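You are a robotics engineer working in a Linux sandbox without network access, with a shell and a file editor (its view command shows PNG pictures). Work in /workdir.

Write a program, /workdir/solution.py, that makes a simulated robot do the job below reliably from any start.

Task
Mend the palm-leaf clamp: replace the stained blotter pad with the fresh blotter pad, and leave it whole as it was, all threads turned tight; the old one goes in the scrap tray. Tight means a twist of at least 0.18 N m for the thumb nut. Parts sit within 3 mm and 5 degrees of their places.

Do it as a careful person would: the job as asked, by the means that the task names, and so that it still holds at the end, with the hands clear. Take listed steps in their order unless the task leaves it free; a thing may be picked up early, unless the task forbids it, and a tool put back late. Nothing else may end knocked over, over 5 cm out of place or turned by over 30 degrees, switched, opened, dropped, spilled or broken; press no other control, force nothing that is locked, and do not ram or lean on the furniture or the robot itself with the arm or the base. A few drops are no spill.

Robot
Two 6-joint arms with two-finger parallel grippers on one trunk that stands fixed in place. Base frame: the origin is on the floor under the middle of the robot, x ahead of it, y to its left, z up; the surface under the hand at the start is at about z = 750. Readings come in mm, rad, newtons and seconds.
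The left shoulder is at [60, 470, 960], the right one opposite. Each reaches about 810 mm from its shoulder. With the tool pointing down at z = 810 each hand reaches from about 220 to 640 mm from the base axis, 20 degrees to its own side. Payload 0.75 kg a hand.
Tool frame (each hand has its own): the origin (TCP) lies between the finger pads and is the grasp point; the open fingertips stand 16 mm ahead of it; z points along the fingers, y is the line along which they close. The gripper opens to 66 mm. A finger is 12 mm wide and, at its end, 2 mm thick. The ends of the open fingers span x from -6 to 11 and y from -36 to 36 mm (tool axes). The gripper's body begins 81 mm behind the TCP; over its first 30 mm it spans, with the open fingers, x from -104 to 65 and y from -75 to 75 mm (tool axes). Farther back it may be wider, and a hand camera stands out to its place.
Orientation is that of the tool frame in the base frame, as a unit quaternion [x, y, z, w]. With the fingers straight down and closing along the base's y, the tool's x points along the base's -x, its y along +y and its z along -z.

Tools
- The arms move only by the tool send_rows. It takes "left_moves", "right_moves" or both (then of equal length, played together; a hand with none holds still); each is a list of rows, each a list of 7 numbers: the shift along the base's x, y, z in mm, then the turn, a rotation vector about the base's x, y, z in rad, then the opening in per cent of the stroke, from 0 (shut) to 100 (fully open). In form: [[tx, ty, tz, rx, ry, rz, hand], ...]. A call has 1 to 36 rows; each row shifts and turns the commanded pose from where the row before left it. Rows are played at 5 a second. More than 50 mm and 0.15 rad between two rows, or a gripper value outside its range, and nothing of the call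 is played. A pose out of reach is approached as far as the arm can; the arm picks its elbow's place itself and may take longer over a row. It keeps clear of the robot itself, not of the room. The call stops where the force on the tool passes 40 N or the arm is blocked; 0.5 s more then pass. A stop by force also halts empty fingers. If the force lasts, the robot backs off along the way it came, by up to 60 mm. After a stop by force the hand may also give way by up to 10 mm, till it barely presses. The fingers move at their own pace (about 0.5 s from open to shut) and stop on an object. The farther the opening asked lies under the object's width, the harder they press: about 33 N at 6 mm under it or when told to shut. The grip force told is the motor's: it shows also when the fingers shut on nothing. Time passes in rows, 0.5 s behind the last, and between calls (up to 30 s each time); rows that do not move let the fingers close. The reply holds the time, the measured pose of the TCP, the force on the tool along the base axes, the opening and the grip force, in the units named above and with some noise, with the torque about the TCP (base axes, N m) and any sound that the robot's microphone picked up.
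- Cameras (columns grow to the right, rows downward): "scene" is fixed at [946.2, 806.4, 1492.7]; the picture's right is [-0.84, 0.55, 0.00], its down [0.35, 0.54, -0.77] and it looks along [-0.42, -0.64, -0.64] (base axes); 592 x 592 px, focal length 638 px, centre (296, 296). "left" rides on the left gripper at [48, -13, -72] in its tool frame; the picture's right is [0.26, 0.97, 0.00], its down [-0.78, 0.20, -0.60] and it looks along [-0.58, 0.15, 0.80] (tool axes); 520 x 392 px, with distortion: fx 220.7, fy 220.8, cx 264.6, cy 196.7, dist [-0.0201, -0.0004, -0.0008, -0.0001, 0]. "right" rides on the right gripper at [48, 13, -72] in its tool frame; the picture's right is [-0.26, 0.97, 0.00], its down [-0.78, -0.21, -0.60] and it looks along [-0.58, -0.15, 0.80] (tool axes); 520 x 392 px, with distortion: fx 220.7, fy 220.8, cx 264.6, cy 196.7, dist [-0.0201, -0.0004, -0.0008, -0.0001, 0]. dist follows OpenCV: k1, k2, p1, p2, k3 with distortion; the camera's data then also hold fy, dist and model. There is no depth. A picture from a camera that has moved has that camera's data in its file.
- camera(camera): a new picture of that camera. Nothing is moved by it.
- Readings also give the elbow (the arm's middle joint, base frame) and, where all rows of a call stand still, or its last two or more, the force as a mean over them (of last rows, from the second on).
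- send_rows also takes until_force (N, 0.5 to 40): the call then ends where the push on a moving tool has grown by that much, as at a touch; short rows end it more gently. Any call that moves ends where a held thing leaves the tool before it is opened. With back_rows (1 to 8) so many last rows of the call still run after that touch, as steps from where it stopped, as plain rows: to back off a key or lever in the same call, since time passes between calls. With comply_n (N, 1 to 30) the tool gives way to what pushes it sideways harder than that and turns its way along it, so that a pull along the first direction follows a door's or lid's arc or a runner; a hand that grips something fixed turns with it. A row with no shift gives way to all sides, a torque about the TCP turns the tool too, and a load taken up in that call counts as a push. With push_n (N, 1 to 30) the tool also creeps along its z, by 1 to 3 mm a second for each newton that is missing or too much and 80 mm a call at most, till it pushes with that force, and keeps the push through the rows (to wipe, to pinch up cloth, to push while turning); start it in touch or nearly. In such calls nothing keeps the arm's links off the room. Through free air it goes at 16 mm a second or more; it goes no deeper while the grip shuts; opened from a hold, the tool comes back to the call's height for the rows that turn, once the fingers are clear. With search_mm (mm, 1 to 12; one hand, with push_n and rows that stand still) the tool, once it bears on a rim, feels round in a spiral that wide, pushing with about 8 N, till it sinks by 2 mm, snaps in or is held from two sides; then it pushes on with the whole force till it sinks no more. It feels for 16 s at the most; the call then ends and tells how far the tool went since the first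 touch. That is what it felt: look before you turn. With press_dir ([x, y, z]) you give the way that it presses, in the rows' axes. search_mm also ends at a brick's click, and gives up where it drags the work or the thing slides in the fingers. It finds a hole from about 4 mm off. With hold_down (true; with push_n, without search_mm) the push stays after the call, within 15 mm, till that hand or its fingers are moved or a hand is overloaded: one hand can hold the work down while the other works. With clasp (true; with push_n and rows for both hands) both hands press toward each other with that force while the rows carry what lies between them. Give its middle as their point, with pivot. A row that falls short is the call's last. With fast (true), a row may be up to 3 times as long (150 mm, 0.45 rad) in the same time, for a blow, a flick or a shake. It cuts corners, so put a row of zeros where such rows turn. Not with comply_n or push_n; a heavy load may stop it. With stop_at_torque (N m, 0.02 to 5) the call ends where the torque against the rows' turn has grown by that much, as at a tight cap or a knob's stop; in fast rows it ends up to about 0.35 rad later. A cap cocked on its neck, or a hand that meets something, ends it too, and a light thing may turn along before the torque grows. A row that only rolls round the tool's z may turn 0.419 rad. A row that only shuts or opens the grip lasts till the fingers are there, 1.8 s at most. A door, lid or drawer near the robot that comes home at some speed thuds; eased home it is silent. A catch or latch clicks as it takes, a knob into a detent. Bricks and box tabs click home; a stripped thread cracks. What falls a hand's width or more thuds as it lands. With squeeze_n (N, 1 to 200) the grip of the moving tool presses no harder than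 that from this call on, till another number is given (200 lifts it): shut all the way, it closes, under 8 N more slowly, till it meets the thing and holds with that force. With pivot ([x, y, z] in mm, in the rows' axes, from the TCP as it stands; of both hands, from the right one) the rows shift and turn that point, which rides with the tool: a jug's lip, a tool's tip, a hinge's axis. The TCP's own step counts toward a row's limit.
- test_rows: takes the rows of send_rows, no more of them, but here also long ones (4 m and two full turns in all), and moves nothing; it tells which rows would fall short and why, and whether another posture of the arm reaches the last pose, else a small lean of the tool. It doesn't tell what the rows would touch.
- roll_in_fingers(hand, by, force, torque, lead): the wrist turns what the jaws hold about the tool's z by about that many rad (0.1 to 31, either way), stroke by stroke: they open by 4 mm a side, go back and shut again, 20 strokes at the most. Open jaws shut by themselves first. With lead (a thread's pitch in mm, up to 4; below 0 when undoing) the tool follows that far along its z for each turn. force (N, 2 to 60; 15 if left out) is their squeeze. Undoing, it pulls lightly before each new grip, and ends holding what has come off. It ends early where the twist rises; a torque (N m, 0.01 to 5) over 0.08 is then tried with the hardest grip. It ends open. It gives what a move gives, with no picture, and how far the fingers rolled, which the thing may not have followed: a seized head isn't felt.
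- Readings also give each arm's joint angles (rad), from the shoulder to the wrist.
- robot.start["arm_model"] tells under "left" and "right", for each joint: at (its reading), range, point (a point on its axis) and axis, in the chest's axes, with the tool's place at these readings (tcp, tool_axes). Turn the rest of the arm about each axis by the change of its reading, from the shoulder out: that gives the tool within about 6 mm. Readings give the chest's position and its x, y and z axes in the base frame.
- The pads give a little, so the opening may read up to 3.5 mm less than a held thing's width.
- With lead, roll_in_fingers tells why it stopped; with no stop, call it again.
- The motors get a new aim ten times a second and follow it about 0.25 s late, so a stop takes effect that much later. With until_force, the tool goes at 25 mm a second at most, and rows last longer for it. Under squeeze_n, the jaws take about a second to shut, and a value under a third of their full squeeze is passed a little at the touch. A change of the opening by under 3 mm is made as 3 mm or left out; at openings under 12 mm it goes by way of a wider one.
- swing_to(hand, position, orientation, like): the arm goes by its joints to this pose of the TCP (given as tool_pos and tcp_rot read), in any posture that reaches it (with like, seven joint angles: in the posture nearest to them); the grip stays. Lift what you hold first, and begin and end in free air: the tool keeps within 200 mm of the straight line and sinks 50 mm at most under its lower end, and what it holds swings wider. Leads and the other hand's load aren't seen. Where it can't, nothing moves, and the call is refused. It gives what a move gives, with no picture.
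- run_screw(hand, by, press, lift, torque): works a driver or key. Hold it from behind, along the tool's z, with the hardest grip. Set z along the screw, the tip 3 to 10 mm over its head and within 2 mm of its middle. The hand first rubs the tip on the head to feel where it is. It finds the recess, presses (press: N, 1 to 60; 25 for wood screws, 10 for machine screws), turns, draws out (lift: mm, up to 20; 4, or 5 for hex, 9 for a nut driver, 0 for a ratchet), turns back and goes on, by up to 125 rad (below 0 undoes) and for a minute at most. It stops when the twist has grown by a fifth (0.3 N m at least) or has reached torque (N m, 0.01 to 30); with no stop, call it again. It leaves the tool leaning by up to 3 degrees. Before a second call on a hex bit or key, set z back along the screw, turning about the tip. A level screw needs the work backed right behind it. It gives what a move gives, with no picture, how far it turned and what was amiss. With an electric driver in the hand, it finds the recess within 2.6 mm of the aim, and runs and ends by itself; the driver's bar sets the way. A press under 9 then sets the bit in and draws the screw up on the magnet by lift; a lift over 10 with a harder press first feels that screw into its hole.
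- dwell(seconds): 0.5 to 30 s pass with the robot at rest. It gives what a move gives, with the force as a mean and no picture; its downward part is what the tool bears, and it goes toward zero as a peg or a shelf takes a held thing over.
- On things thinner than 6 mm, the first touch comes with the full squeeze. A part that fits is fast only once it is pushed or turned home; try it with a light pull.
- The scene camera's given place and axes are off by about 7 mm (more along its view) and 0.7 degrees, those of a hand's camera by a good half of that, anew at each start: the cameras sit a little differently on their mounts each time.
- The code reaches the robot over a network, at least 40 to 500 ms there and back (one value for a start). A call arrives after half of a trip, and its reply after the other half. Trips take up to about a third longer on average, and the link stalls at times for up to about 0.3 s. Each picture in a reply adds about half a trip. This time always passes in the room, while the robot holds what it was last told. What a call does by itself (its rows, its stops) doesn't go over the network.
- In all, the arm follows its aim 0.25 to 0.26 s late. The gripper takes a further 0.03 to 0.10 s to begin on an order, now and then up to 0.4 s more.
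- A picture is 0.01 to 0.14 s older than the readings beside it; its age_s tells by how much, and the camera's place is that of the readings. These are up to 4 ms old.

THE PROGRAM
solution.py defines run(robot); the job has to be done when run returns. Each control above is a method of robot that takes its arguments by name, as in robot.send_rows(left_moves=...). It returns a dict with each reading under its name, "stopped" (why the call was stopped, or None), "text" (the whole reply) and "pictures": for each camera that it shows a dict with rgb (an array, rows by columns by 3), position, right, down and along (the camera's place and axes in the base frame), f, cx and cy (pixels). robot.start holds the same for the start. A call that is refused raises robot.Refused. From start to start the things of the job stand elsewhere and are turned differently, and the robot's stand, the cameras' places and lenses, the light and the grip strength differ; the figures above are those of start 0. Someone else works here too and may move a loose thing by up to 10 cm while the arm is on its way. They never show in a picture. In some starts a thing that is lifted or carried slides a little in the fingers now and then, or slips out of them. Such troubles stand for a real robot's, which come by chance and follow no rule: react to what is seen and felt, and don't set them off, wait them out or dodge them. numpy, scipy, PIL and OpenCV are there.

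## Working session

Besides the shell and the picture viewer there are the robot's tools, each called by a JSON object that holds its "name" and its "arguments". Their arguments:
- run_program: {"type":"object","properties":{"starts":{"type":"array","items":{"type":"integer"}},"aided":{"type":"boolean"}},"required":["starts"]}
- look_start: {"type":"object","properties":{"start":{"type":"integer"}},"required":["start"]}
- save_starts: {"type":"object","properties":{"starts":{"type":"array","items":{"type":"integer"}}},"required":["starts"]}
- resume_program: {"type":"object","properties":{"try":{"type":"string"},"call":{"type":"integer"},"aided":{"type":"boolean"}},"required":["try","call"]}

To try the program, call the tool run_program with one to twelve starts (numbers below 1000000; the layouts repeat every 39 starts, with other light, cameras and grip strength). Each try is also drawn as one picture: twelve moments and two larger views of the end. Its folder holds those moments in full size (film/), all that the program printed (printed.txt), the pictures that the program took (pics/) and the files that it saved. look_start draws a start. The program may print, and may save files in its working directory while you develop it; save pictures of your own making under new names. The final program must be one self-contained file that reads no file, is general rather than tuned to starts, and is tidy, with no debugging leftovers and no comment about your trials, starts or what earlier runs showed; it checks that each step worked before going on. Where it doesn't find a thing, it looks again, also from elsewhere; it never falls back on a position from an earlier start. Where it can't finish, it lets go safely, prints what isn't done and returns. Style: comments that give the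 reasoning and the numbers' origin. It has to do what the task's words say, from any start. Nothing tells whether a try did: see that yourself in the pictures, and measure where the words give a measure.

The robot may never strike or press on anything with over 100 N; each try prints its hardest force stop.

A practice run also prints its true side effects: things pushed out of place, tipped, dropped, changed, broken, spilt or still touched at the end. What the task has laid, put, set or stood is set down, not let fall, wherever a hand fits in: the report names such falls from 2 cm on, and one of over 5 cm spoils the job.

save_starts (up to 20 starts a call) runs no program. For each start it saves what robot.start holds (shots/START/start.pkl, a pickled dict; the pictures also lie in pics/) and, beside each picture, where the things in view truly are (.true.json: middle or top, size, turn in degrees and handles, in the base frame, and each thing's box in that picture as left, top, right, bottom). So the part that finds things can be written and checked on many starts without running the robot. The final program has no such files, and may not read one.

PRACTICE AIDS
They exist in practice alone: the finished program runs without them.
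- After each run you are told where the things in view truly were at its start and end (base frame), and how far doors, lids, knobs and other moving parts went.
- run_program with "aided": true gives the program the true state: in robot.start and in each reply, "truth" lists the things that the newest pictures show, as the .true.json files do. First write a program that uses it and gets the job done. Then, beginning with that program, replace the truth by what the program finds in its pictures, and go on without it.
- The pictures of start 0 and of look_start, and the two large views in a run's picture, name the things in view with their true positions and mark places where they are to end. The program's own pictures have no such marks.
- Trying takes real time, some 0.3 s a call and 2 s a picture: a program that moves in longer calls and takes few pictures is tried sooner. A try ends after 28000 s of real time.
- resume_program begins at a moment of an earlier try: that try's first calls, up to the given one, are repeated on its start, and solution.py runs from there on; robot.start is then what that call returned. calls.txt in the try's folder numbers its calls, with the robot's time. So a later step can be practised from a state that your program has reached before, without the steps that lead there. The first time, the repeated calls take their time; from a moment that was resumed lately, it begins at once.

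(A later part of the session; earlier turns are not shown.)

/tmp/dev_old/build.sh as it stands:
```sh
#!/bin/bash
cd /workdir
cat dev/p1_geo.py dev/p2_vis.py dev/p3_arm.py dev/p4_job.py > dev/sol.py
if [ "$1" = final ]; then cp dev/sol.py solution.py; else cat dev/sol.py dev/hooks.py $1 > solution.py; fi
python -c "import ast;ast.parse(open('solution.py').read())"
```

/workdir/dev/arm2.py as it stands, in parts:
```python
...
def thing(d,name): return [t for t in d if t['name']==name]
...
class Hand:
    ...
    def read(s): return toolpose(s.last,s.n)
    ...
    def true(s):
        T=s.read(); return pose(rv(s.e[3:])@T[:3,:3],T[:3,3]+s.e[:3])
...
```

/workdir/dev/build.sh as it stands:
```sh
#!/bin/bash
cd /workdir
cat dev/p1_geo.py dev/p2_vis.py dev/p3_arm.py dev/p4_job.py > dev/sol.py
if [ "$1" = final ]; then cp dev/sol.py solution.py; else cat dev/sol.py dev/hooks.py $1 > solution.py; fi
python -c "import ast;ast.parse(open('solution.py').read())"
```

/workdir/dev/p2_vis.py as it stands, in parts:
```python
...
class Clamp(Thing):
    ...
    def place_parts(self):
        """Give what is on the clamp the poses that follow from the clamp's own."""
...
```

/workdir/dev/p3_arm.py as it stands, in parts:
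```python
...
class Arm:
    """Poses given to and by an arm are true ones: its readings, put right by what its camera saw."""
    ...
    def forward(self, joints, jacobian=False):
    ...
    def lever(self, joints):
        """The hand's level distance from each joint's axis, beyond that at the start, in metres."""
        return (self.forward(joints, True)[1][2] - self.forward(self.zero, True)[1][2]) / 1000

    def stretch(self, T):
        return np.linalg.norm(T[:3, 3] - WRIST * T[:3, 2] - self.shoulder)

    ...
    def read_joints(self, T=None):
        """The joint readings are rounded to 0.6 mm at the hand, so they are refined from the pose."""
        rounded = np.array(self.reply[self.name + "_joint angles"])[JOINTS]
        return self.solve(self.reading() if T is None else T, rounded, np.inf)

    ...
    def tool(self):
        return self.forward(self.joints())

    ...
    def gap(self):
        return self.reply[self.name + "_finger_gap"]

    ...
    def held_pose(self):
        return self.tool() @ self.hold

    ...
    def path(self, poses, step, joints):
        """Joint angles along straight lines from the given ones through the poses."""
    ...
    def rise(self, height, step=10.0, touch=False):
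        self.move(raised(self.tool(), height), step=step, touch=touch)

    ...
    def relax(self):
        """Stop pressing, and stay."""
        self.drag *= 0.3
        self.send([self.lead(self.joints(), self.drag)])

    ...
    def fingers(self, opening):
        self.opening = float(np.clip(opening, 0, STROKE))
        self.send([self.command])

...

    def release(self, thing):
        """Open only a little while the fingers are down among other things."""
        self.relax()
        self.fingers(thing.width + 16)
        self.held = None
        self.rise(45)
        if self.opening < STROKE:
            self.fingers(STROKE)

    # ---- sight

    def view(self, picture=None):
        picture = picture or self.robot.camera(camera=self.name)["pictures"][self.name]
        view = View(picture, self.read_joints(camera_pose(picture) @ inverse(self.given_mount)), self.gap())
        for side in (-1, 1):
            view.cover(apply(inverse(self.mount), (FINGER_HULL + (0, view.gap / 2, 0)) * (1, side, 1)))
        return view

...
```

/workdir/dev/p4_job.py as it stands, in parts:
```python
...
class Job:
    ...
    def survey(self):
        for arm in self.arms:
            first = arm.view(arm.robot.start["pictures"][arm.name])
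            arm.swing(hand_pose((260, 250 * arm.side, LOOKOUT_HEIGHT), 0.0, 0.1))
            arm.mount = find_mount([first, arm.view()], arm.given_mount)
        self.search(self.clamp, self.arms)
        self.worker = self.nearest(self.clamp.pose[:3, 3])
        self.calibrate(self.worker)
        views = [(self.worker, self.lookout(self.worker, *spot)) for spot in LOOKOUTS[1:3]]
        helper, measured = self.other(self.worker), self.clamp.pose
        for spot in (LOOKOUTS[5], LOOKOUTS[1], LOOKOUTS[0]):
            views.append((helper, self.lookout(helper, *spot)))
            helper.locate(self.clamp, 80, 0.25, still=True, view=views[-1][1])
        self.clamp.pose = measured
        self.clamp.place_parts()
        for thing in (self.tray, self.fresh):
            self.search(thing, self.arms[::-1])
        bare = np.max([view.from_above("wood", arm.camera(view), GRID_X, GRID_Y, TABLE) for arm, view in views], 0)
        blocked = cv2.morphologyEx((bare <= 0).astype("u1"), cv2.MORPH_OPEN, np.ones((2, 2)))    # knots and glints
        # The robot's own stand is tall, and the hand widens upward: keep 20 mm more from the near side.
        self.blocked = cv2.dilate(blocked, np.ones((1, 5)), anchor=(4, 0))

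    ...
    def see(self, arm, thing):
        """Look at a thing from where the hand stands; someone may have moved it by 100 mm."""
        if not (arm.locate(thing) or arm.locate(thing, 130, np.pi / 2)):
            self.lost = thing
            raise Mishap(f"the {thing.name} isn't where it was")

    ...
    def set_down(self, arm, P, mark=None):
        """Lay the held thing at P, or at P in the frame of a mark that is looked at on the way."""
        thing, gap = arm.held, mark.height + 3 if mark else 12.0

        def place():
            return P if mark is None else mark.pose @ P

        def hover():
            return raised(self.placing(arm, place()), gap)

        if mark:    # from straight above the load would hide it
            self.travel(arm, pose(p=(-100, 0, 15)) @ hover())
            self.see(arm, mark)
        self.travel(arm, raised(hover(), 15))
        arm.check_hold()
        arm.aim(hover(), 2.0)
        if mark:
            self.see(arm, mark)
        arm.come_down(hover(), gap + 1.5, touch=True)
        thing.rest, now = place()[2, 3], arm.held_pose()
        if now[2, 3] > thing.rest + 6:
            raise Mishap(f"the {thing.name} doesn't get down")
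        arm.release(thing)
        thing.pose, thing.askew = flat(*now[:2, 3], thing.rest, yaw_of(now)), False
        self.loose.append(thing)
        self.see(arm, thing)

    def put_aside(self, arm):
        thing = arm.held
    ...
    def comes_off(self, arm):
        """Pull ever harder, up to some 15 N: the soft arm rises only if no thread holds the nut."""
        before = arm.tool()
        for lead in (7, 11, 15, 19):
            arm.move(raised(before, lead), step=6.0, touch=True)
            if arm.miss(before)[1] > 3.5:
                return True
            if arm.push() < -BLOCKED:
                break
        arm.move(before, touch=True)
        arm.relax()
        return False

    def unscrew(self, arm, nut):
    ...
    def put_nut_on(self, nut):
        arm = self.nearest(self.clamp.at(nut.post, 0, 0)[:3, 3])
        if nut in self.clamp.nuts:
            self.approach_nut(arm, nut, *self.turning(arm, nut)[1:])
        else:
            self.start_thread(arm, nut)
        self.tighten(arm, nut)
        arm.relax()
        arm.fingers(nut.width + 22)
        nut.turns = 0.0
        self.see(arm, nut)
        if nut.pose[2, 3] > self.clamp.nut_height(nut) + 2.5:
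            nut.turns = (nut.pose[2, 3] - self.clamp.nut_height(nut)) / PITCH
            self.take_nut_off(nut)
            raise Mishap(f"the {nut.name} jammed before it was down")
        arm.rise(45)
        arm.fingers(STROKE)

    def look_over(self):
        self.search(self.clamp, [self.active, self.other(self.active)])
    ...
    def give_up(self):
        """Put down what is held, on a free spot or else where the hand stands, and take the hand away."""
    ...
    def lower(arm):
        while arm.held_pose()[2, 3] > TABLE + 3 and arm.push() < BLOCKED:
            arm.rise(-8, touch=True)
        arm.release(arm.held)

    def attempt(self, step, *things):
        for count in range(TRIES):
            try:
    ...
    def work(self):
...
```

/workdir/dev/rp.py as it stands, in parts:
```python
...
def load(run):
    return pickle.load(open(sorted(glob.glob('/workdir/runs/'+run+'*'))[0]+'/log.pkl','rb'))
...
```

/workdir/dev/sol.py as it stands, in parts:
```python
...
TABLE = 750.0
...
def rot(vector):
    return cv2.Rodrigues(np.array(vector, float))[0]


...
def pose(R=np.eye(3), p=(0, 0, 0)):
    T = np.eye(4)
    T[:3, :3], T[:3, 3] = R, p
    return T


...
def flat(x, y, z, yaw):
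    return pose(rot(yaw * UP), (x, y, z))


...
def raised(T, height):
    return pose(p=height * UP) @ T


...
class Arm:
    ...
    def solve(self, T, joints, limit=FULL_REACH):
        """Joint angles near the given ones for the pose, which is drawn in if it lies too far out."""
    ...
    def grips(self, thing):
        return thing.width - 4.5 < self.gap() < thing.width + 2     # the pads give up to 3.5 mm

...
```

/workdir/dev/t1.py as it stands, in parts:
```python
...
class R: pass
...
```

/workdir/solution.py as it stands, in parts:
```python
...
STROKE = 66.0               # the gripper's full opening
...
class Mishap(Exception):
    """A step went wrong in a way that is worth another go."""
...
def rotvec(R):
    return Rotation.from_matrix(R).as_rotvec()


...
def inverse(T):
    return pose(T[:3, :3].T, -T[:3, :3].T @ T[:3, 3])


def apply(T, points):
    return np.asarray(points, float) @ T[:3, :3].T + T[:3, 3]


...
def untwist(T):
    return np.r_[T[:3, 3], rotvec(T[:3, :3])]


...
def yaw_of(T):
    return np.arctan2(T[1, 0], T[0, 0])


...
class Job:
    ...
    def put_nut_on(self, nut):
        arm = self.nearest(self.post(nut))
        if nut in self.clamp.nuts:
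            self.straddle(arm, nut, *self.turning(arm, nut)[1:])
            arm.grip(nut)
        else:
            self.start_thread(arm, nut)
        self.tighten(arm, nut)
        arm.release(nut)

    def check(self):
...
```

```bash
cd /workdir && python - <<'E'
import re
p=open('dev/p3_arm.py').read()
old=p[p.index('    def release(self, thing):'):p.index('    # ---- sight')]
new='''    def release(self, thing):
        """Open only a little while the fingers are down among other things."""
        self.relax()
        self.fingers(thing.width + 22)
        self.held = None

    def withdraw(self):
        self.rise(45)
        if self.opening < STROKE:
            self.fingers(STROKE)

'''
p=p.replace(old,new); open('dev/p3_arm.py','w').write(p)
p=open('dev/p4_job.py').read()
p=p.replace('''        self.loose.append(thing)
        self.see(arm, thing)
''','''        self.loose.append(thing)
        arm.withdraw()
        self.see(arm, thing)
''')
p=p.replace('''        self.clamp.place_parts()
        if not arm.locate(self.clamp):
            self.lost = plate''','''        self.clamp.place_parts()
        arm.withdraw()
        if not arm.locate(self.clamp):
            self.lost = plate''')
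p=p.replace('''        arm.relax()
        arm.fingers(nut.width + 22)
        nut.turns = 0.0''','''        arm.release(nut)
        nut.turns = 0.0''')
p=p.replace('''        arm.rise(45)
        arm.fingers(STROKE)

    def look_over''','''        arm.withdraw()

    def look_over''')
p=p.replace('''        arm.release(arm.held)

''','''        arm.release(arm.held)
        arm.withdraw()

''')
open('dev/p4_job.py','w').write(p)
E
cat > dev/hooks.py <<'E'

# ======== DEV HOOKS
import pickle as _pk, copy as _cp, time as _tm, os as _os, traceback as _tb
np.set_printoptions(precision=2,suppress=True,linewidth=250)
_LOG=[]; _LAG=[]; _S=dict(truth=None,n=0,match=[],job=None,pic=None,f=None,extra=0)
_bp=print
def _d(*a):
    if _S['f'] is None: _S['f']=open('dbg.txt','w')
    _bp(*a,file=_S['f'],flush=True)
def print(*a):
    _d('!!!',f"#{_S['n']}",*a); _bp(f"#{_S['n']}",*[str(x)[:150] for x in a])
_NAMES={'clamp':'clamp bed','stained pad':'stained blotter pad','fresh pad':'fresh blotter pad','top pad':'blotter pad','pale bundle':'pale leaf bundle','board':'clamp board','scrap tray':'scrap tray','left nut':'thumb nut','right nut':'thumb nut'}
class _Rob:
    def __init__(s,r): s.r=r; s.start=r.start; s.Refused=r.Refused
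    def __getattr__(s,n):
        def f(**k):
            d=getattr(s.r,n)(**k); _S['n']+=1
            if n=='camera':
                _S['truth']=d.get('truth'); p=dict(d['pictures'][k['camera']]); p['rgb']=cv2.imencode('.png',p['rgb'])[1]; _S['pic']=p
            else: _S['t']=d.get('t')
            if d.get('stopped'): _d('   STOP',_S['n'],d['stopped'][:200])
            for l in d.get('text','').split('\n'):
                if 'sound' in l or 'heard' in l: _d('   SOUND',_S['n'],l[:200])
            return d
        return f
def _true(thing,near=None):
    c=[t for t in _S['truth'] or [] if t['name']==_NAMES.get(thing.name) and 'centre' in t]
    if not c: return None
    if near is not None: c.sort(key=lambda t:np.linalg.norm(np.array(t['centre'])-near))
    return c[0]
def _tt(thing,near):
    t=_true(thing,near); return '' if t is None else f"true {t['centre']} {t['yaw']} {t['tilt']}"
_match=match
def match(view,thing,place,x,prior,expected=None):
    r=_match(view,thing,place,x,prior,expected); _S['match'].append((int(r[2]),round(float(r[3]),2),int(r[0]@prior@r[0]))); return r
_locate=Arm.locate
def locate(self,thing,radius=15.,turn=.12,still=False,view=None,around=None):
    view=view or self.view(); _S['match']=[]; st=_pk.dumps((self,thing)); t0=_tm.process_time()
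    ok=_locate(self,thing,radius,turn,still,view,around)
    _LOG.append(dict(kind='locate',n=_S['n'],pic=_S['pic'],state=st,args=(radius,turn,still),around=around,ok=ok,truth=_S['truth'],gap=view.gap,joints=view.joints,pose=thing.pose))
    P=thing.pose
    _d(f"  #{_S['n']} see {self.name[0]} {thing.name}",'still' if still else '','askew' if thing.askew else '',_S['match'],'OK' if ok else 'FAIL',
      *([] if P is None else [P[:3,3].round(1),round(np.degrees(yaw_of(P)),1)]),_tt(thing,None if P is None else P[:3,3]),'err',np.degrees(self.error).round(2),f'{_tm.process_time()-t0:.1f}s')
    return ok
Arm.locate=locate
_check=Arm.check_hold
def check_hold(self):
    _S['match']=[]; st=_pk.dumps((self,self.held)); H=self.hold; ok=None
    try:
        ok=_check(self); return ok
    finally:
        _LOG.append(dict(kind='hold',n=_S['n'],pic=_S['pic'],state=st,truth=_S['truth'],gap=self.gap(),joints=self.read_joints(),hold=self.hold))
        x=untwist(inverse(H)@self.hold); P=self.held_pose(); c=apply(P,(0,0,self.held.height/2))
        _d(f"  #{_S['n']} hold {self.held.name}",_S['match'],'OK' if ok else 'FAIL','gap',self.gap(),'moved',x[:3].round(1),np.degrees(x[3:]).round(1),'at',c.round(1),'tilt',np.degrees(P[:2,2]).round(1),_tt(self.held,c))
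Arm.check_hold=check_hold
_fo=Arm.follow
def follow(self,path,noise=None,settle=False):
    j0=self.read_joints(); num=self.lag.numbers.copy(); d0=self.drag.copy()
    try: _fo(self,path,noise,settle)
    finally:
        _LAG.append(dict(n=_S['n'],arm=self.name,start=j0,path=np.array(path)-self.error,end=self.read_joints(),cmd=self.read_joints(self.command),noise=noise,settle=settle,drag=self.drag.copy(),drag0=d0,F=self.reply[self.name+'_ft_force'],
            num=num,lever=self.lever(path[-1]),held=self.held and self.held.name,adrift=self.adrift))
        T=self.forward(path[-1]); R=self.tool()
        _d(f"     #{_S['n']} {'down' if settle else 'move'}{'' if noise else '*'}",self.name[0],T[:3,3].round(0),'miss',(R[:3,3]-T[:3,3]).round(1),np.degrees(rotvec(R[:3,:3]@T[:3,:3].T)).round(1),'F',self.reply[self.name+'_ft_force'],'r',int(self.stretch(T)))
Arm.follow=follow
_sw=Arm.sweep
def sweep(self,poses):
    _sw(self,poses); T=self.tool()
    _d(f"     #{_S['n']} sweep",(T[:3,3]-poses[-1][:3,3]).round(1),np.degrees(rotvec(T[:3,:3]@poses[-1][:3,:3].T)).round(1),'F',self.reply[self.name+'_ft_force'],'Mz',self.reply[self.name+'_moment'][2],'gap',self.gap())
Arm.sweep=sweep
_gr=Arm.grip
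def grip(self,thing):
    b=self.tool()[:3,3]
    try: _gr(self,thing)
    finally: _d(f"     #{_S['n']} grip",thing.name,'gap',self.gap(),'force',self.reply[self.name+'_grip_force'],'moved',(self.tool()[:3,3]-b).round(1))
Arm.grip=grip
def _gs(self):
    d=dict(self.__dict__); d.pop('robot',None); d['reply']={k:v for k,v in d['reply'].items() if k not in('pictures','truth','text','arm_model')}; return d
Arm.__getstate__=_gs
Job.__getstate__=lambda s:{k:v for k,v in s.__dict__.items() if k not in('robot','mishaps')}
def _wrap(name):
    f=getattr(Job,name)
    def g(self,*a,**k):
        _d(f"#{_S['n']} t={_S.get('t')} {name}",[getattr(x,'name','') for x in a if hasattr(x,'name')])
        if name=='recover': _pk.dump((self,_S['n'],True),open(f"ck_{_S['n']}.pkl",'wb'))
        r=f(self,*a,**k)
        if name=='survey': cv2.imwrite('map.png',cv2.resize(255*self.blocked,None,fx=4,fy=4,interpolation=0))
        if name=='find_again': _d('   TRUTH',[(t['name'],t['centre'],t['yaw'],t['tilt']) for t in _S['truth'] or [] if 'centre' in t])
        return r
    g.__name__=name; setattr(Job,name,g)
for _n in 'survey search calibrate take_plate set_down sight_posts put_on_posts unscrew start_thread tighten take_nut recover find_again empty_hands give_up'.split():
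    if hasattr(Job,_n): _wrap(_n)
_att=Job.attempt
def attempt(self,step,*things):
    _d(f"=== #{_S['n']} t={_S.get('t')} STEP",self.steps[0][0]); _pk.dump((self,_S['n'],False),open(f"ck_{_S['n']}.pkl",'wb')); _att(self,step,*things)
Job.attempt=attempt
_co=Job.comes_off
def comes_off(self,arm):
    b=arm.tool()[:3,3]; r=_co(self,arm); _d('     pull',r,(arm.tool()[:3,3]-b).round(1),'grip',arm.reply[arm.name+'_grip_force']); return r
Job.comes_off=comes_off
_op=on_posts
def on_posts(view,camera,clamp):
    P=_op(view,camera,clamp); _d('     posts',(untwist(inverse(clamp.pose)@P)[[0,1,5]]*[1,1,57.3]).round(2),P[:2,3].round(1),round(np.degrees(yaw_of(P)),2)); return P
_CK=None
def _run(robot,orig=run):
    if _CK is None: return orig(robot)
    import base64,zlib
    job,_S['n'],rec=_pk.loads(zlib.decompress(base64.b64decode(_CK)))
    job.robot=robot; job.mishaps=(Mishap,robot.Refused,np.linalg.LinAlgError)
    for a in job.arms: a.robot=robot
    _patch(job)
    if rec:
        step,*things=job.steps[0][1:]; first=[1]
        def again(*things):
            if first: first.pop(); raise Mishap('resumed')
            return step(*things)
        name=job.steps[0][0]; _att(job,again,*things) if _S.get('safe',0) else None
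        if not _S.get('safe',0):
            try: _att(job,again,*things)
            except Failure as f: print('FAILURE',f); return job.give_up()
        job.steps.pop(0)
    job.work()
def _patch(job): pass
def run(robot):
    import sys,types
    m=types.ModuleType('sol'); m.__dict__.update(globals()); sys.modules['sol']=m
    for c in (Arm,Thing,Plate,Nut,Clamp,Job,View,Lag): c.__module__='sol'
    try: _run(_Rob(robot))
    except Exception:
        _d(_tb.format_exc()); _bp(_tb.format_exc()[-500:])
    finally: _pk.dump(_LOG,open('log.pkl','wb')); _pk.dump(_LAG,open('lag.pkl','wb')); _d('END',_S.get('t'),_tm.process_time()); _bp('END',_S.get('t'))
E
cat > dev/x4.py <<'E'
# extra look at the end of a stroke (filter untouched)
_ng=Job.new_grip
def new_grip(self,arm,nut,start,end,lean):
    k=_S.setdefault('xl',{}); k[nut.name]=k.get(nut.name,0)+1
    if k[nut.name] in (2,3,4):
        arm.fingers(nut.width+22)
        keep=(arm.error,arm.doubt,arm.watched,arm.looked_from,nut.pose); _d('   EXTRA')
        arm.locate(nut)
        arm.error,arm.doubt,arm.watched,arm.looked_from,nut.pose=keep
    _ng(self,arm,nut,start,end,lean)
Job.new_grip=new_grip
E
dev/build.sh dev/x4.py && wc -l solution.py; cat dev/t1.py
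```

```text
1695 solution.py
import sys,pickle,json,time; sys.path.insert(0,'/workdir/dev')
from sol import *
np.set_printoptions(precision=2,suppress=True,linewidth=200)
class R: pass
for s in range(0,39):
    r=R(); r.start=pickle.load(open(f'/workdir/shots/{s}/start.pkl','rb')); j=Job(r); out=[]
    for arm,things in zip(j.arms,([j.clamp],[j.tray,j.fresh])):
        p=r.start['pictures'][arm.name]; arm.mount=find_mount([arm.view(p)],arm.given_mount); v=arm.view(p)
        for t in things:
            t0=time.time(); ok=arm.locate(t,250,np.pi/2,view=v,around=(450,150*arm.side))
            out.append((t.name[:5],ok and t.pose[:2,3].round().tolist(),ok and round(np.degrees(yaw_of(t.pose))),round(time.time()-t0,1)))
        out.append(np.degrees(rotvec(arm.tool()[:3,:3]@arm.reading()[:3,:3].T)).round(1))
    print(s,*out)
```

```bash
cd /workdir && cat > dev/mock.py <<'E'
"""Crude kinematic mock (no vision) that shakes out plain errors in the job logic.  mock.py START [slip-call ...]"""
import sys,pickle,json,glob,types; sys.path.insert(0,'/workdir/dev')
import sol
from sol import *
np.set_printoptions(precision=1,suppress=True,linewidth=200)
class Refused(Exception): pass
class Rob:
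    Refused=Refused
    def __init__(s,n,slips=(),verbose=False):
        s.start=pickle.load(open(f'/workdir/shots/{n}/start.pkl','rb')); s.r=dict(s.start); s.n=0; s.t=0; s.slips=list(slips); s.carry=0; s.v=verbose
        tr={t['name']:t for t in json.load(open(glob.glob(f'/workdir/shots/{n}/pics/*scene*.true.json')[0]))['things']}
        for f in glob.glob(f'/workdir/shots/{n}/pics/*.true.json'):
            tr.update({t['name']:t for t in json.load(open(f))['things']})
        P=lambda k:flat(*tr[k]['centre'][:2],TABLE,np.radians(tr[k]['yaw'])%np.pi)
        C=P('clamp bed'); s.W={'clamp':C,'fresh pad':P('fresh blotter pad'),'scrap tray':P('scrap tray')}
        for k,z in(('stained pad',38),('pale bundle',48),('top pad',61),('board',71)): s.W[k]=raised(C,z)
        s.W['left nut']=C@pose(p=(65,0,87)); s.W['right nut']=C@pose(p=(-65,0,87))
        s.H={'stained pad':10,'fresh pad':10,'top pad':10,'pale bundle':13,'board':16,'left nut':16,'right nut':16}
        s.turns={'left nut':0.,'right nut':0.}; s.A={k:Arm(s,k) for k in('left','right')}; s.cmd={k:a.home for k,a in s.A.items()}; s.q={k:a.zero for k,a in s.A.items()}; s.held={'left':None,'right':None}
    def fall(s,k):
        P=s.W[k]; z=TABLE
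        for o,Q in s.W.items():
            d=np.abs(apply(inverse(Q),P[:3,3]))
            if o==k or Q[2,3]>P[2,3]+2: continue
            if o=='scrap tray' and d[0]<145 and d[1]<50: z=max(z,TABLE+4)
            elif o=='clamp' and d[0]<145 and d[1]<35: z=max(z,TABLE+38)
            elif o in s.H and 'nut' not in o and d[0]<125 and d[1]<35: z=max(z,Q[2,3]+s.H[o])
        if 'nut' in k and k in s.turns: return
        s.W[k]=flat(*P[:2,3],z,yaw_of(P))
    def goto(s,h,T,op):
        a=s.A[h]; q=a.solve(T,s.q[h],605); lag=np.array([0,.018,.006,0,0,0]); old=a.forward(s.q[h]); q=q+lag; R=a.forward(q); Mz=0; F=0; stop=None
        if s.held[h]:
            k,H=s.held[h]
            if op>(20 if 'nut' in k else 48): s.held[h]=None; s.fall(k); s.v and print('  put',k,s.W[k][:3,3])
            elif k in s.turns:
                d=rotvec(R[:3,:3]@old[:3,:3].T)[2]; s.turns[k]+=d/2/np.pi; Mz=.05*(d<0)+max(0,-s.turns[k])*6.28*.155
                s.W[k][2,3]=837+np.clip(s.turns[k],0,5.5)
                if s.turns[k]>5.4 and (R@H)[2,3]>s.W[k][2,3]+5: del s.turns[k]
                elif (R@H)[2,3]>s.W[k][2,3]+3: F=-14; R=R.copy(); R[2,3]=old[2,3]; q=a.solve(R,q,605)
                else: s.held[h]=(k,inverse(R)@s.W[k])
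            else:
                s.W[k]=R@H
                if 'nut' in k and s.W[k][2,3]<842 and any(np.linalg.norm(apply(s.W['clamp'],(x,0,90))-s.W[k][:3,3])<4 for x in(65,-65)): s.turns[k]=5.
                s.carry+=1
                if s.slips and s.carry==s.slips[0]: s.slips.pop(0); s.held[h]=None; s.fall(k); stop='the held thing left the tool'; print('  SLIP',k,s.W[k][:3,3])
        elif op<48:
            for k,hh in s.H.items():
                p=apply(inverse(s.W[k]),apply(R,(0,0,14)))
                if 0<p[2]<hh and abs(p[1])<6 and abs(p[0])<(8 if 'nut' in k else 120) and op<(20 if 'nut' in k else 48): s.held[h]=(k,inverse(R)@s.W[k])
        s.q[h]=q; s.cmd[h]=T; g=op if not s.held[h] else 26 if 'nut' in s.held[h][0] else 53 if s.held[h][0]=='board' else 49
        s.r=dict(s.r); s.r.update({h+'_tool_pos':R[:3,3],h+'_tcp_rot':Rotation.from_matrix(R[:3,:3]).as_quat(),h+'_joint angles':np.insert(q,2,0),h+'_finger_gap':g,h+'_ft_force':[0,0,F],h+'_moment':[0,0,Mz],'stopped':stop})
        if stop: s.cmd[h]=R
        s.op=op; return stop
    def send_rows(s,**k):
        (h,rows),=[(n[:-6],v) for n,v in k.items() if n.endswith('_moves')]; s.n+=1; s.t+=.9+.2*len(rows)
        assert 0<len(rows)<=36
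        for r in rows:
            T=s.cmd[h]; turn=np.linalg.norm(r[3:6]); assert np.linalg.norm(r[:3])<=50 and (turn<=.15 or turn<=.419 and np.linalg.norm(np.cross(r[3:6],T[:3,2]))<.02 and np.linalg.norm(r[:3])<2),r
            if s.goto(h,pose(rot(r[3:6])@T[:3,:3],T[:3,3]+r[:3]),r[6]*.66): break
        return s.r
    def swing_to(s,hand,position,orientation,like):
        s.n+=1; s.t+=3; s.goto(hand,pose(Rotation.from_quat(orientation).as_matrix(),position),s.r[hand+'_finger_gap']-8*bool(s.held[hand])); return s.r
class V:
    def __init__(s,j): s.joints=j
    def from_above(s,c,cam,xs,ys,z):
        x,y=np.meshgrid(xs,ys); return np.where(x<165,-1.,1.)
def view(self,p=None): self.robot.n+=1; self.robot.t+=.5; return V(self.read_joints())
def locate(self,thing,radius=15.,turn=.12,still=False,view=None,around=None):
    view=view or self.view(); P=self.robot.W[thing.name]; around=thing.pose[:2,3] if around is None else around
    if np.abs(P[:2,3]-around).max()>radius or (not thing.askew and abs(P[2,3]-thing.rest)>5): return False
    thing.pose=P.copy(); return True
def check_hold(self):
    if not self.grips(self.held): raise Mishap('left the fingers')
    self.hold=inverse(self.tool())@self.robot.W[self.held.name]; return True
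Arm.view,Arm.locate,Arm.check_hold=view,locate,check_hold
sol.on_posts=lambda v,c,cl:cl.pose; sol.find_mount=lambda v,n:n
if __name__=='__main__':
    r=Rob(int(sys.argv[1]),map(int,sys.argv[2:]),True); run(r); print(r.n,round(r.t),r.carry,r.turns,{k:P[:3,3] for k,P in r.W.items()})
E
time python dev/mock.py 0
```

```text
  put left nut [410.  130.  837.5]
  put left nut [410. 130. 838.]
  put left nut [410.  130.  838.5]
  put left nut [410. 130. 839.]
  put left nut [410.  130.  839.5]
  put left nut [410. 130. 840.]
  put left nut [410.  130.  840.5]
  put left nut [410. 130. 841.]
  put left nut [410.  130.  841.5]
  put left nut [410. 130. 842.]
  put left nut [410.  130.  842.5]
  put left nut [301. 124. 750.]
  put right nut [410.    0.  837.3]
  put right nut [410.    0.  837.5]
  put right nut [410.    0.  837.8]
  put right nut [410.   0. 838.]
  put right nut [410.    0.  838.3]
  put right nut [410.    0.  838.5]
  put right nut [410.    0.  838.8]
  put right nut [410.   0. 839.]
  put right nut [410.    0.  839.3]
  put right nut [410.    0.  839.5]
  put right nut [410.    0.  839.8]
  put right nut [410.   0. 840.]
  put right nut [410.    0.  840.3]
  put right nut [410.    0.  840.5]
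  put right nut [410.    0.  840.8]
  put right nut [410.   0. 841.]
  put right nut [410.    0.  841.3]
  put right nut [410.    0.  841.5]
  put right nut [410.    0.  841.8]
  put right nut [410.   0. 842.]
  put right nut [410.    0.  842.3]
  put right nut [410.    0.  842.5]
  put right nut [410.7   0.1 837. ]
Trying again: the right nut isn't where it was.
Trying again: the right nut isn't where it was.
Trying again: the right nut isn't where it was.
Trying again: the right nut isn't where it was.
Trying again: the right nut isn't where it was.
Trying again: the right nut isn't where it was.
Giving up: 6 tries weren't enough.  Not done: take the right nut off; take the board off; take the top pad off; take the pale bundle off; put the stained pad into the scrap tray; put the fresh pad on; put the pale bundle on; put the top pad on; put the board on; screw the left nut tight; screw the right nut tight; look the clamp over.
265 462 63 {} {'clamp': array([410.,  65., 750.]), 'fresh pad': array([ 494., -174.,  750.]), 'scrap tray': array([ 380., -275.,  750.]), 'stained pad': array([410.,  65., 788.]), 'pale bundle': array([410.,  65., 798.]), 'top pad': array([410.,  65., 811.]), 'board': array([410.,  65., 821.]), 'left nut': array([301., 124., 750.]), 'right nut': array([410.7,   0.1, 837. ])}
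real	0m3.250s
user	0m3.262s
sys	0m0.084s
```

```bash
cd /workdir && python - <<'E'
p=open('dev/mock.py').read()
p=p.replace("if s.turns[k]>5.4 and (R@H)[2,3]>s.W[k][2,3]+5: del s.turns[k]","if s.turns[k]>5.4 and (R@H)[2,3]>s.W[k][2,3]+3: del s.turns[k]; s.W[k]=R@H")
p=p.replace("if 'nut' in k and s.W[k][2,3]<842 and","if 'nut' in k and s.W[k][2,3]<841.5 and R[2,3]<old[2,3] and")
p=p.replace("s.v and print('  put'","s.v and k not in s.turns and print('  put'")
open('dev/mock.py','w').write(p)
E
time python dev/mock.py 0; python dev/mock.py 11;  python dev/mock.py 22
```

```text
  put left nut [301. 124. 750.]
  put right nut [410.7   0.1 837. ]
Trying again: the right nut isn't where it was.
Trying again: the right nut isn't where it was.
Trying again: the right nut isn't where it was.
Trying again: the right nut isn't where it was.
Trying again: the right nut isn't where it was.
Trying again: the right nut isn't where it was.
Giving up: 6 tries weren't enough.  Not done: take the right nut off; take the board off; take the top pad off; take the pale bundle off; put the stained pad into the scrap tray; put the fresh pad on; put the pale bundle on; put the top pad on; put the board on; screw the left nut tight; screw the right nut tight; look the clamp over.
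265 462 63 {} {'clamp': array([410.,  65., 750.]), 'fresh pad': array([ 494., -174.,  750.]), 'scrap tray': array([ 380., -275.,  750.]), 'stained pad': array([410.,  65., 788.]), 'pale bundle': array([410.,  65., 798.]), 'top pad': array([410.,  65., 811.]), 'board': array([410.,  65., 821.]), 'left nut': array([301., 124., 750.]), 'right nut': array([410.7,   0.1, 837. ])}
  put left nut [401.1 199.4 750. ]
  put right nut [510.9 100.1 837. ]
Trying again: the right nut isn't where it was.
Trying again: the right nut isn't where it was.
Trying again: the right nut isn't where it was.
Trying again: the right nut isn't where it was.
Trying again: the right nut isn't where it was.
Trying again: the right nut isn't where it was.
Giving up: 6 tries weren't enough.  Not done: take the right nut off; take the board off; take the top pad off; take the pale bundle off; put the stained pad into the scrap tray; put the fresh pad on; put the pale bundle on; put the top pad on; put the board on; screw the left nut tight; screw the right nut tight; look the clamp over.
265 464 63 {} {'clamp': array([510., 165., 750.]), 'fresh pad': array([ 614., -194.,  750.]), 'scrap tray': array([ 480., -175.,  750.]), 'stained pad': array([510., 165., 788.]), 'pale bundle': array([510., 165., 798.]), 'top pad': array([510., 165., 811.]), 'board': array([510., 165., 821.]), 'left nut': array([401.1, 199.4, 750. ]), 'right nut': array([510.9, 100.1, 837. ])}
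  put left nut [300.6 -20.3 750. ]
  put right nut [300.9 -94.  750. ]
  put board [ 245.8 -229.4  750. ]
  put top pad [ 246.  -229.3  766. ]
  put pale bundle [ 246.2 -229.2  776. ]
  put stained pad [ 380.2 -374.8  754. ]
  put fresh pad [410.1 -35.6 788. ]
  put pale bundle [410.  -35.5 798. ]
  put top pad [410.1 -35.4 811. ]
  put board [410.1 -35.4 821. ]
518 920 641 {'left nut': np.float64(-0.2836706379739599), 'right nut': np.float64(-0.28338316426967636)} {'clamp': array([410., -35., 750.]), 'fresh pad': array([410.1, -35.6, 788. ]), 'scrap tray': array([ 380., -375.,  750.]), 'stained pad': array([ 380.2, -374.8,  754. ]), 'pale bundle': array([410. , -35.5, 798. ]), 'top pad': array([410.1, -35.4, 811. ]), 'board': array([410.1, -35.4, 821. ]), 'left nut': array([408.7,  29.6, 837. ]), 'right nut': array([408.9, -99.3, 837. ])}
real	0m3.203s
user	0m3.322s
sys	0m0.072s
```

```bash
cd /workdir && sed -i 's/if s.turns\[k\]>5.4 and (R@H)/if s.turns[k]>5.9 and abs(d)<.03 and (R@H)/' dev/mock.py && for s in 0 11; do python dev/mock.py $s | cut -c1-200; done; for s in 1 2 4 12 14 29 30; do python dev/mock.py $s | grep -v '  put' | cut -c1-150; done
```

```text
  put left nut [301. 124. 750.]
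  put right nut [300.6  74.7 750. ]
  put board [245.5 229.5 750. ]
  put top pad [245.7 229.4 766. ]
  put pale bundle [246.  229.3 776. ]
  put stained pad [245.4 -45.2 750. ]
  put stained pad [ 379.6 -275.2  754. ]
  put fresh pad [245.4 -44.9 750. ]
  put fresh pad [409.9  65.4 788. ]
  put pale bundle [409.9  65.4 798. ]
  put top pad [410.   65.4 811. ]
  put board [410.   65.3 821. ]
658 1227 766 {'left nut': np.float64(-0.2832999220056641), 'right nut': np.float64(-0.301472052680495)} {'clamp': array([410.,  65., 750.]), 'fresh pad': array([409.9,  65.4, 788. ]), 'scrap tray': ar
  put left nut [401.1 199.4 750. ]
  put right nut [400.5 149.6 750. ]
  put board [345.6 264.8 750. ]
  put top pad [345.7 264.8 766. ]
  put pale bundle [346.  264.7 776. ]
  put stained pad [335.7 -20.1 750. ]
  put stained pad [ 479.7 -175.5  754. ]
  put fresh pad [335.3 -20.  750. ]
  put fresh pad [509.9 165.6 788. ]
  put pale bundle [509.9 165.5 798. ]
  put top pad [509.9 165.5 811. ]
  put board [510.  165.4 821. ]
659 1223 735 {'left nut': np.float64(-0.2832893653834065), 'right nut': np.float64(-0.2989798687867375)} {'clamp': array([510., 165., 750.]), 'fresh pad': array([509.9, 165.6, 788. ]), 'scrap tray': a
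660 1228 745 {'left nut': np.float64(-0.28328405470335544), 'right nut': np.float64(-0.2995649178919416)} {'clamp': array([460., 115., 750.]), 'fresh 
661 1233 751 {'left nut': np.float64(-0.28324455624169775), 'right nut': np.float64(-0.3016737924420063)} {'clamp': array([510., 115., 750.]), 'fresh 
545 966 755 {'left nut': np.float64(-0.2833749017794059), 'right nut': np.float64(-0.2832939727868443)} {'clamp': array([410., 115., 750.]), 'fresh pa
535 967 729 {'left nut': np.float64(-0.2834167088938804), 'right nut': np.float64(-0.28334791701986634)} {'clamp': array([410.,  15., 750.]), 'fresh p
660 1231 759 {'left nut': np.float64(-0.28317883824626566), 'right nut': np.float64(-0.3006907436403248)} {'clamp': array([460.,  65., 750.]), 'fresh 
544 962 735 {'left nut': np.float64(-0.2833991306576552), 'right nut': np.float64(-0.2833567011205092)} {'clamp': array([460., 165., 750.]), 'fresh pa
544 958 743 {'left nut': np.float64(-0.28345621025443074), 'right nut': np.float64(-0.2834558672166768)} {'clamp': array([410., 165., 750.]), 'fresh p
```

```bash
cd /workdir && for c in 5 20 50 80 110 150 190 230 270 310 350 390 430 470 510 550 590 630 670 700 730; do echo "-- $c"; python dev/mock.py 0 $c 2>&1 | grep -v '  put' | cut -c1-170; done
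```

```text
-- 5
  SLIP left nut [413.5 127.6 837. ]
Trying again: the left arm was stopped (the held thing left the tool).
Trying again: the left nut isn't where it was.
Trying again: the left nut isn't where it was.
Trying again: the left nut isn't where it was.
Trying again: the left nut isn't where it was.
Trying again: the left nut isn't where it was.
Giving up: 6 tries weren't enough.  Not done: take the left nut off; take the right nut off; take the board off; take the top pad off; take the pale bundle off; put the s
137 221 5 {'right nut': 0.0} {'clamp': array([410.,  65., 750.]), 'fresh pad': array([ 494., -174.,  750.]), 'scrap tray': array([ 380., -275.,  750.]), 'stained pad': ar
-- 20
  SLIP left nut [307.5 124.4 750. ]
Trying again: the left arm was stopped (the held thing left the tool).
658 1228 748 {'left nut': np.float64(-0.28335078058271235), 'right nut': np.float64(-0.30152479874442567)} {'clamp': array([410.,  65., 750.]), 'fresh pad': array([409.9,
-- 50
  SLIP left nut [300.2 124.7 750. ]
Trying again: the left arm was stopped (the held thing left the tool).
665 1240 798 {'left nut': np.float64(-0.28329010939014904), 'right nut': np.float64(-0.30082746339954164)} {'clamp': array([410.,  65., 750.]), 'fresh pad': array([409.9,
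-- 80
  SLIP right nut [306.1  75.1 750. ]
Trying again: the left arm was stopped (the held thing left the tool).
656 1226 759 {'left nut': np.float64(-0.28335133588342354), 'right nut': np.float64(-0.30139413650213936)} {'clamp': array([410.,  65., 750.]), 'fresh pad': array([409.9,
-- 110
  SLIP board [410.6  64.3 821. ]
Trying again: the left arm was stopped (the held thing left the tool).
671 1249 775 {'left nut': np.float64(-0.2833441439993294), 'right nut': np.float64(-0.30110218380100784)} {'clamp': array([410.,  65., 750.]), 'fresh pad': array([409.9, 
-- 150
  SLIP board [243.7 230.5 750. ]
Trying again: the left arm was stopped (the held thing left the tool).
679 1277 872 {'left nut': np.float64(-0.2833709267240347), 'right nut': np.float64(-0.3014800647843039)} {'clamp': array([410.,  65., 750.]), 'fresh pad': array([410. ,  
-- 190
  SLIP top pad [244.3 229.9 766. ]
Trying again: the left arm was stopped (the held thing left the tool).
674 1255 782 {'left nut': np.float64(-0.2833230065438271), 'right nut': np.float64(-0.3010512949430578)} {'clamp': array([410.,  65., 750.]), 'fresh pad': array([409.8,  
-- 230
  SLIP pale bundle [245.   65.1 750. ]
Trying again: the left arm was stopped (the held thing left the tool).
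672 1251 775 {'left nut': np.float64(-0.2833446218481234), 'right nut': np.float64(-0.3015182068112817)} {'clamp': array([410.,  65., 750.]), 'fresh pad': array([409.9,  
-- 270
  SLIP stained pad [410.5  64.3 788. ]
Trying again: the left arm was stopped (the held thing left the tool).
671 1250 772 {'left nut': np.float64(-0.2833432602869571), 'right nut': np.float64(-0.3015177535677382)} {'clamp': array([410.,  65., 750.]), 'fresh pad': array([409.9,  
-- 310
  SLIP stained pad [243.8 -44.9 750. ]
Trying again: the left arm was stopped (the held thing left the tool).
665 1242 798 {'left nut': np.float64(-0.28337570259678013), 'right nut': np.float64(-0.3014684029609695)} {'clamp': array([410.,  65., 750.]), 'fresh pad': array([409.8, 
-- 350
  SLIP stained pad [ 377.1 -275.2  754. ]
Trying again: the right arm was stopped (the held thing left the tool).
657 1223 734 {'left nut': np.float64(-0.2832966584690346), 'right nut': np.float64(-0.3012030309296157)} {'clamp': array([410.,  65., 750.]), 'fresh pad': array([409.9,  
-- 390
  SLIP fresh pad [ 495.  -173.3  750. ]
Trying again: the right arm was stopped (the held thing left the tool).
671 1251 774 {'left nut': np.float64(-0.2833212369705477), 'right nut': np.float64(-0.3012218223721656)} {'clamp': array([410.,  65., 750.]), 'fresh pad': array([409.9,  
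-- 430
  SLIP fresh pad [246.7 -44.8 750. ]
Trying again: the right arm was stopped (the held thing left the tool).
659 1227 746 {'left nut': np.float64(-0.2833163870495204), 'right nut': np.float64(-0.30086002159071895)} {'clamp': array([410.,  65., 750.]), 'fresh pad': array([409.9, 
-- 470
  SLIP fresh pad [417.7  71.7 788. ]
Trying again: the left arm was stopped (the held thing left the tool).
656 1222 731 {'left nut': np.float64(-0.2832691789436864), 'right nut': np.float64(-0.3009268422823377)} {'clamp': array([410.,  65., 750.]), 'fresh pad': array([417.7,  
-- 510
  SLIP pale bundle [247.5 227.3 776. ]
Trying again: the left arm was stopped (the held thing left the tool).
676 1262 770 {'left nut': np.float64(-0.2832462681892808), 'right nut': np.float64(-0.30119854215602243)} {'clamp': array([410.,  65., 750.]), 'fresh pad': array([409.9, 
-- 550
  SLIP pale bundle [408.9  64.4 798. ]
Trying again: the left arm was stopped (the held thing left the tool).
657 1226 753 {'left nut': np.float64(-0.2833295007081601), 'right nut': np.float64(-0.30102079757285494)} {'clamp': array([410.,  65., 750.]), 'fresh pad': array([409.9, 
-- 590
  SLIP top pad [412.1  67.4 811. ]
Trying again: the left arm was stopped (the held thing left the tool).
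657 1224 738 {'left nut': np.float64(-0.28333288044405636), 'right nut': np.float64(-0.3012748389419555)} {'clamp': array([410.,  65., 750.]), 'fresh pad': array([409.9, 
-- 630
  SLIP board [245.8 134.6 750. ]
Trying again: the left arm was stopped (the held thing left the tool).
676 1260 774 {'left nut': np.float64(-0.28326359618386915), 'right nut': np.float64(-0.30108209555276816)} {'clamp': array([410.,  65., 750.]), 'fresh pad': array([409.9,
-- 670
  SLIP board [409.8  65.1 821. ]
Trying again: the left arm was stopped (the held thing left the tool).
684 1281 859 {'left nut': np.float64(-0.28331498237536384), 'right nut': np.float64(-0.30138619434735386)} {'clamp': array([410.,  65., 750.]), 'fresh pad': array([409.9,
-- 700
  SLIP left nut [416.5 137.5 837. ]
Trying again: the left arm was stopped (the held thing left the tool).
Trying again: the left nut isn't where it was.
Trying again: the left nut isn't where it was.
Trying again: the left nut isn't where it was.
Trying again: the left nut isn't where it was.
Trying again: the left nut isn't where it was.
Giving up: 6 tries weren't enough.  Not done: screw the left nut tight; screw the right nut tight; look the clamp over.
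464 887 700 {} {'clamp': array([410.,  65., 750.]), 'fresh pad': array([409.9,  65.4, 788. ]), 'scrap tray': array([ 380., -275.,  750.]), 'stained pad': array([ 379.6, -
-- 730
  SLIP right nut [302.   63.1 750. ]
Trying again: the left arm was stopped (the held thing left the tool).
677 1263 776 {'left nut': np.float64(-0.2832999220056641), 'right nut': np.float64(-0.30070141495281383)} {'clamp': array([410.,  65., 750.]), 'fresh pad': array([409.9, 
```

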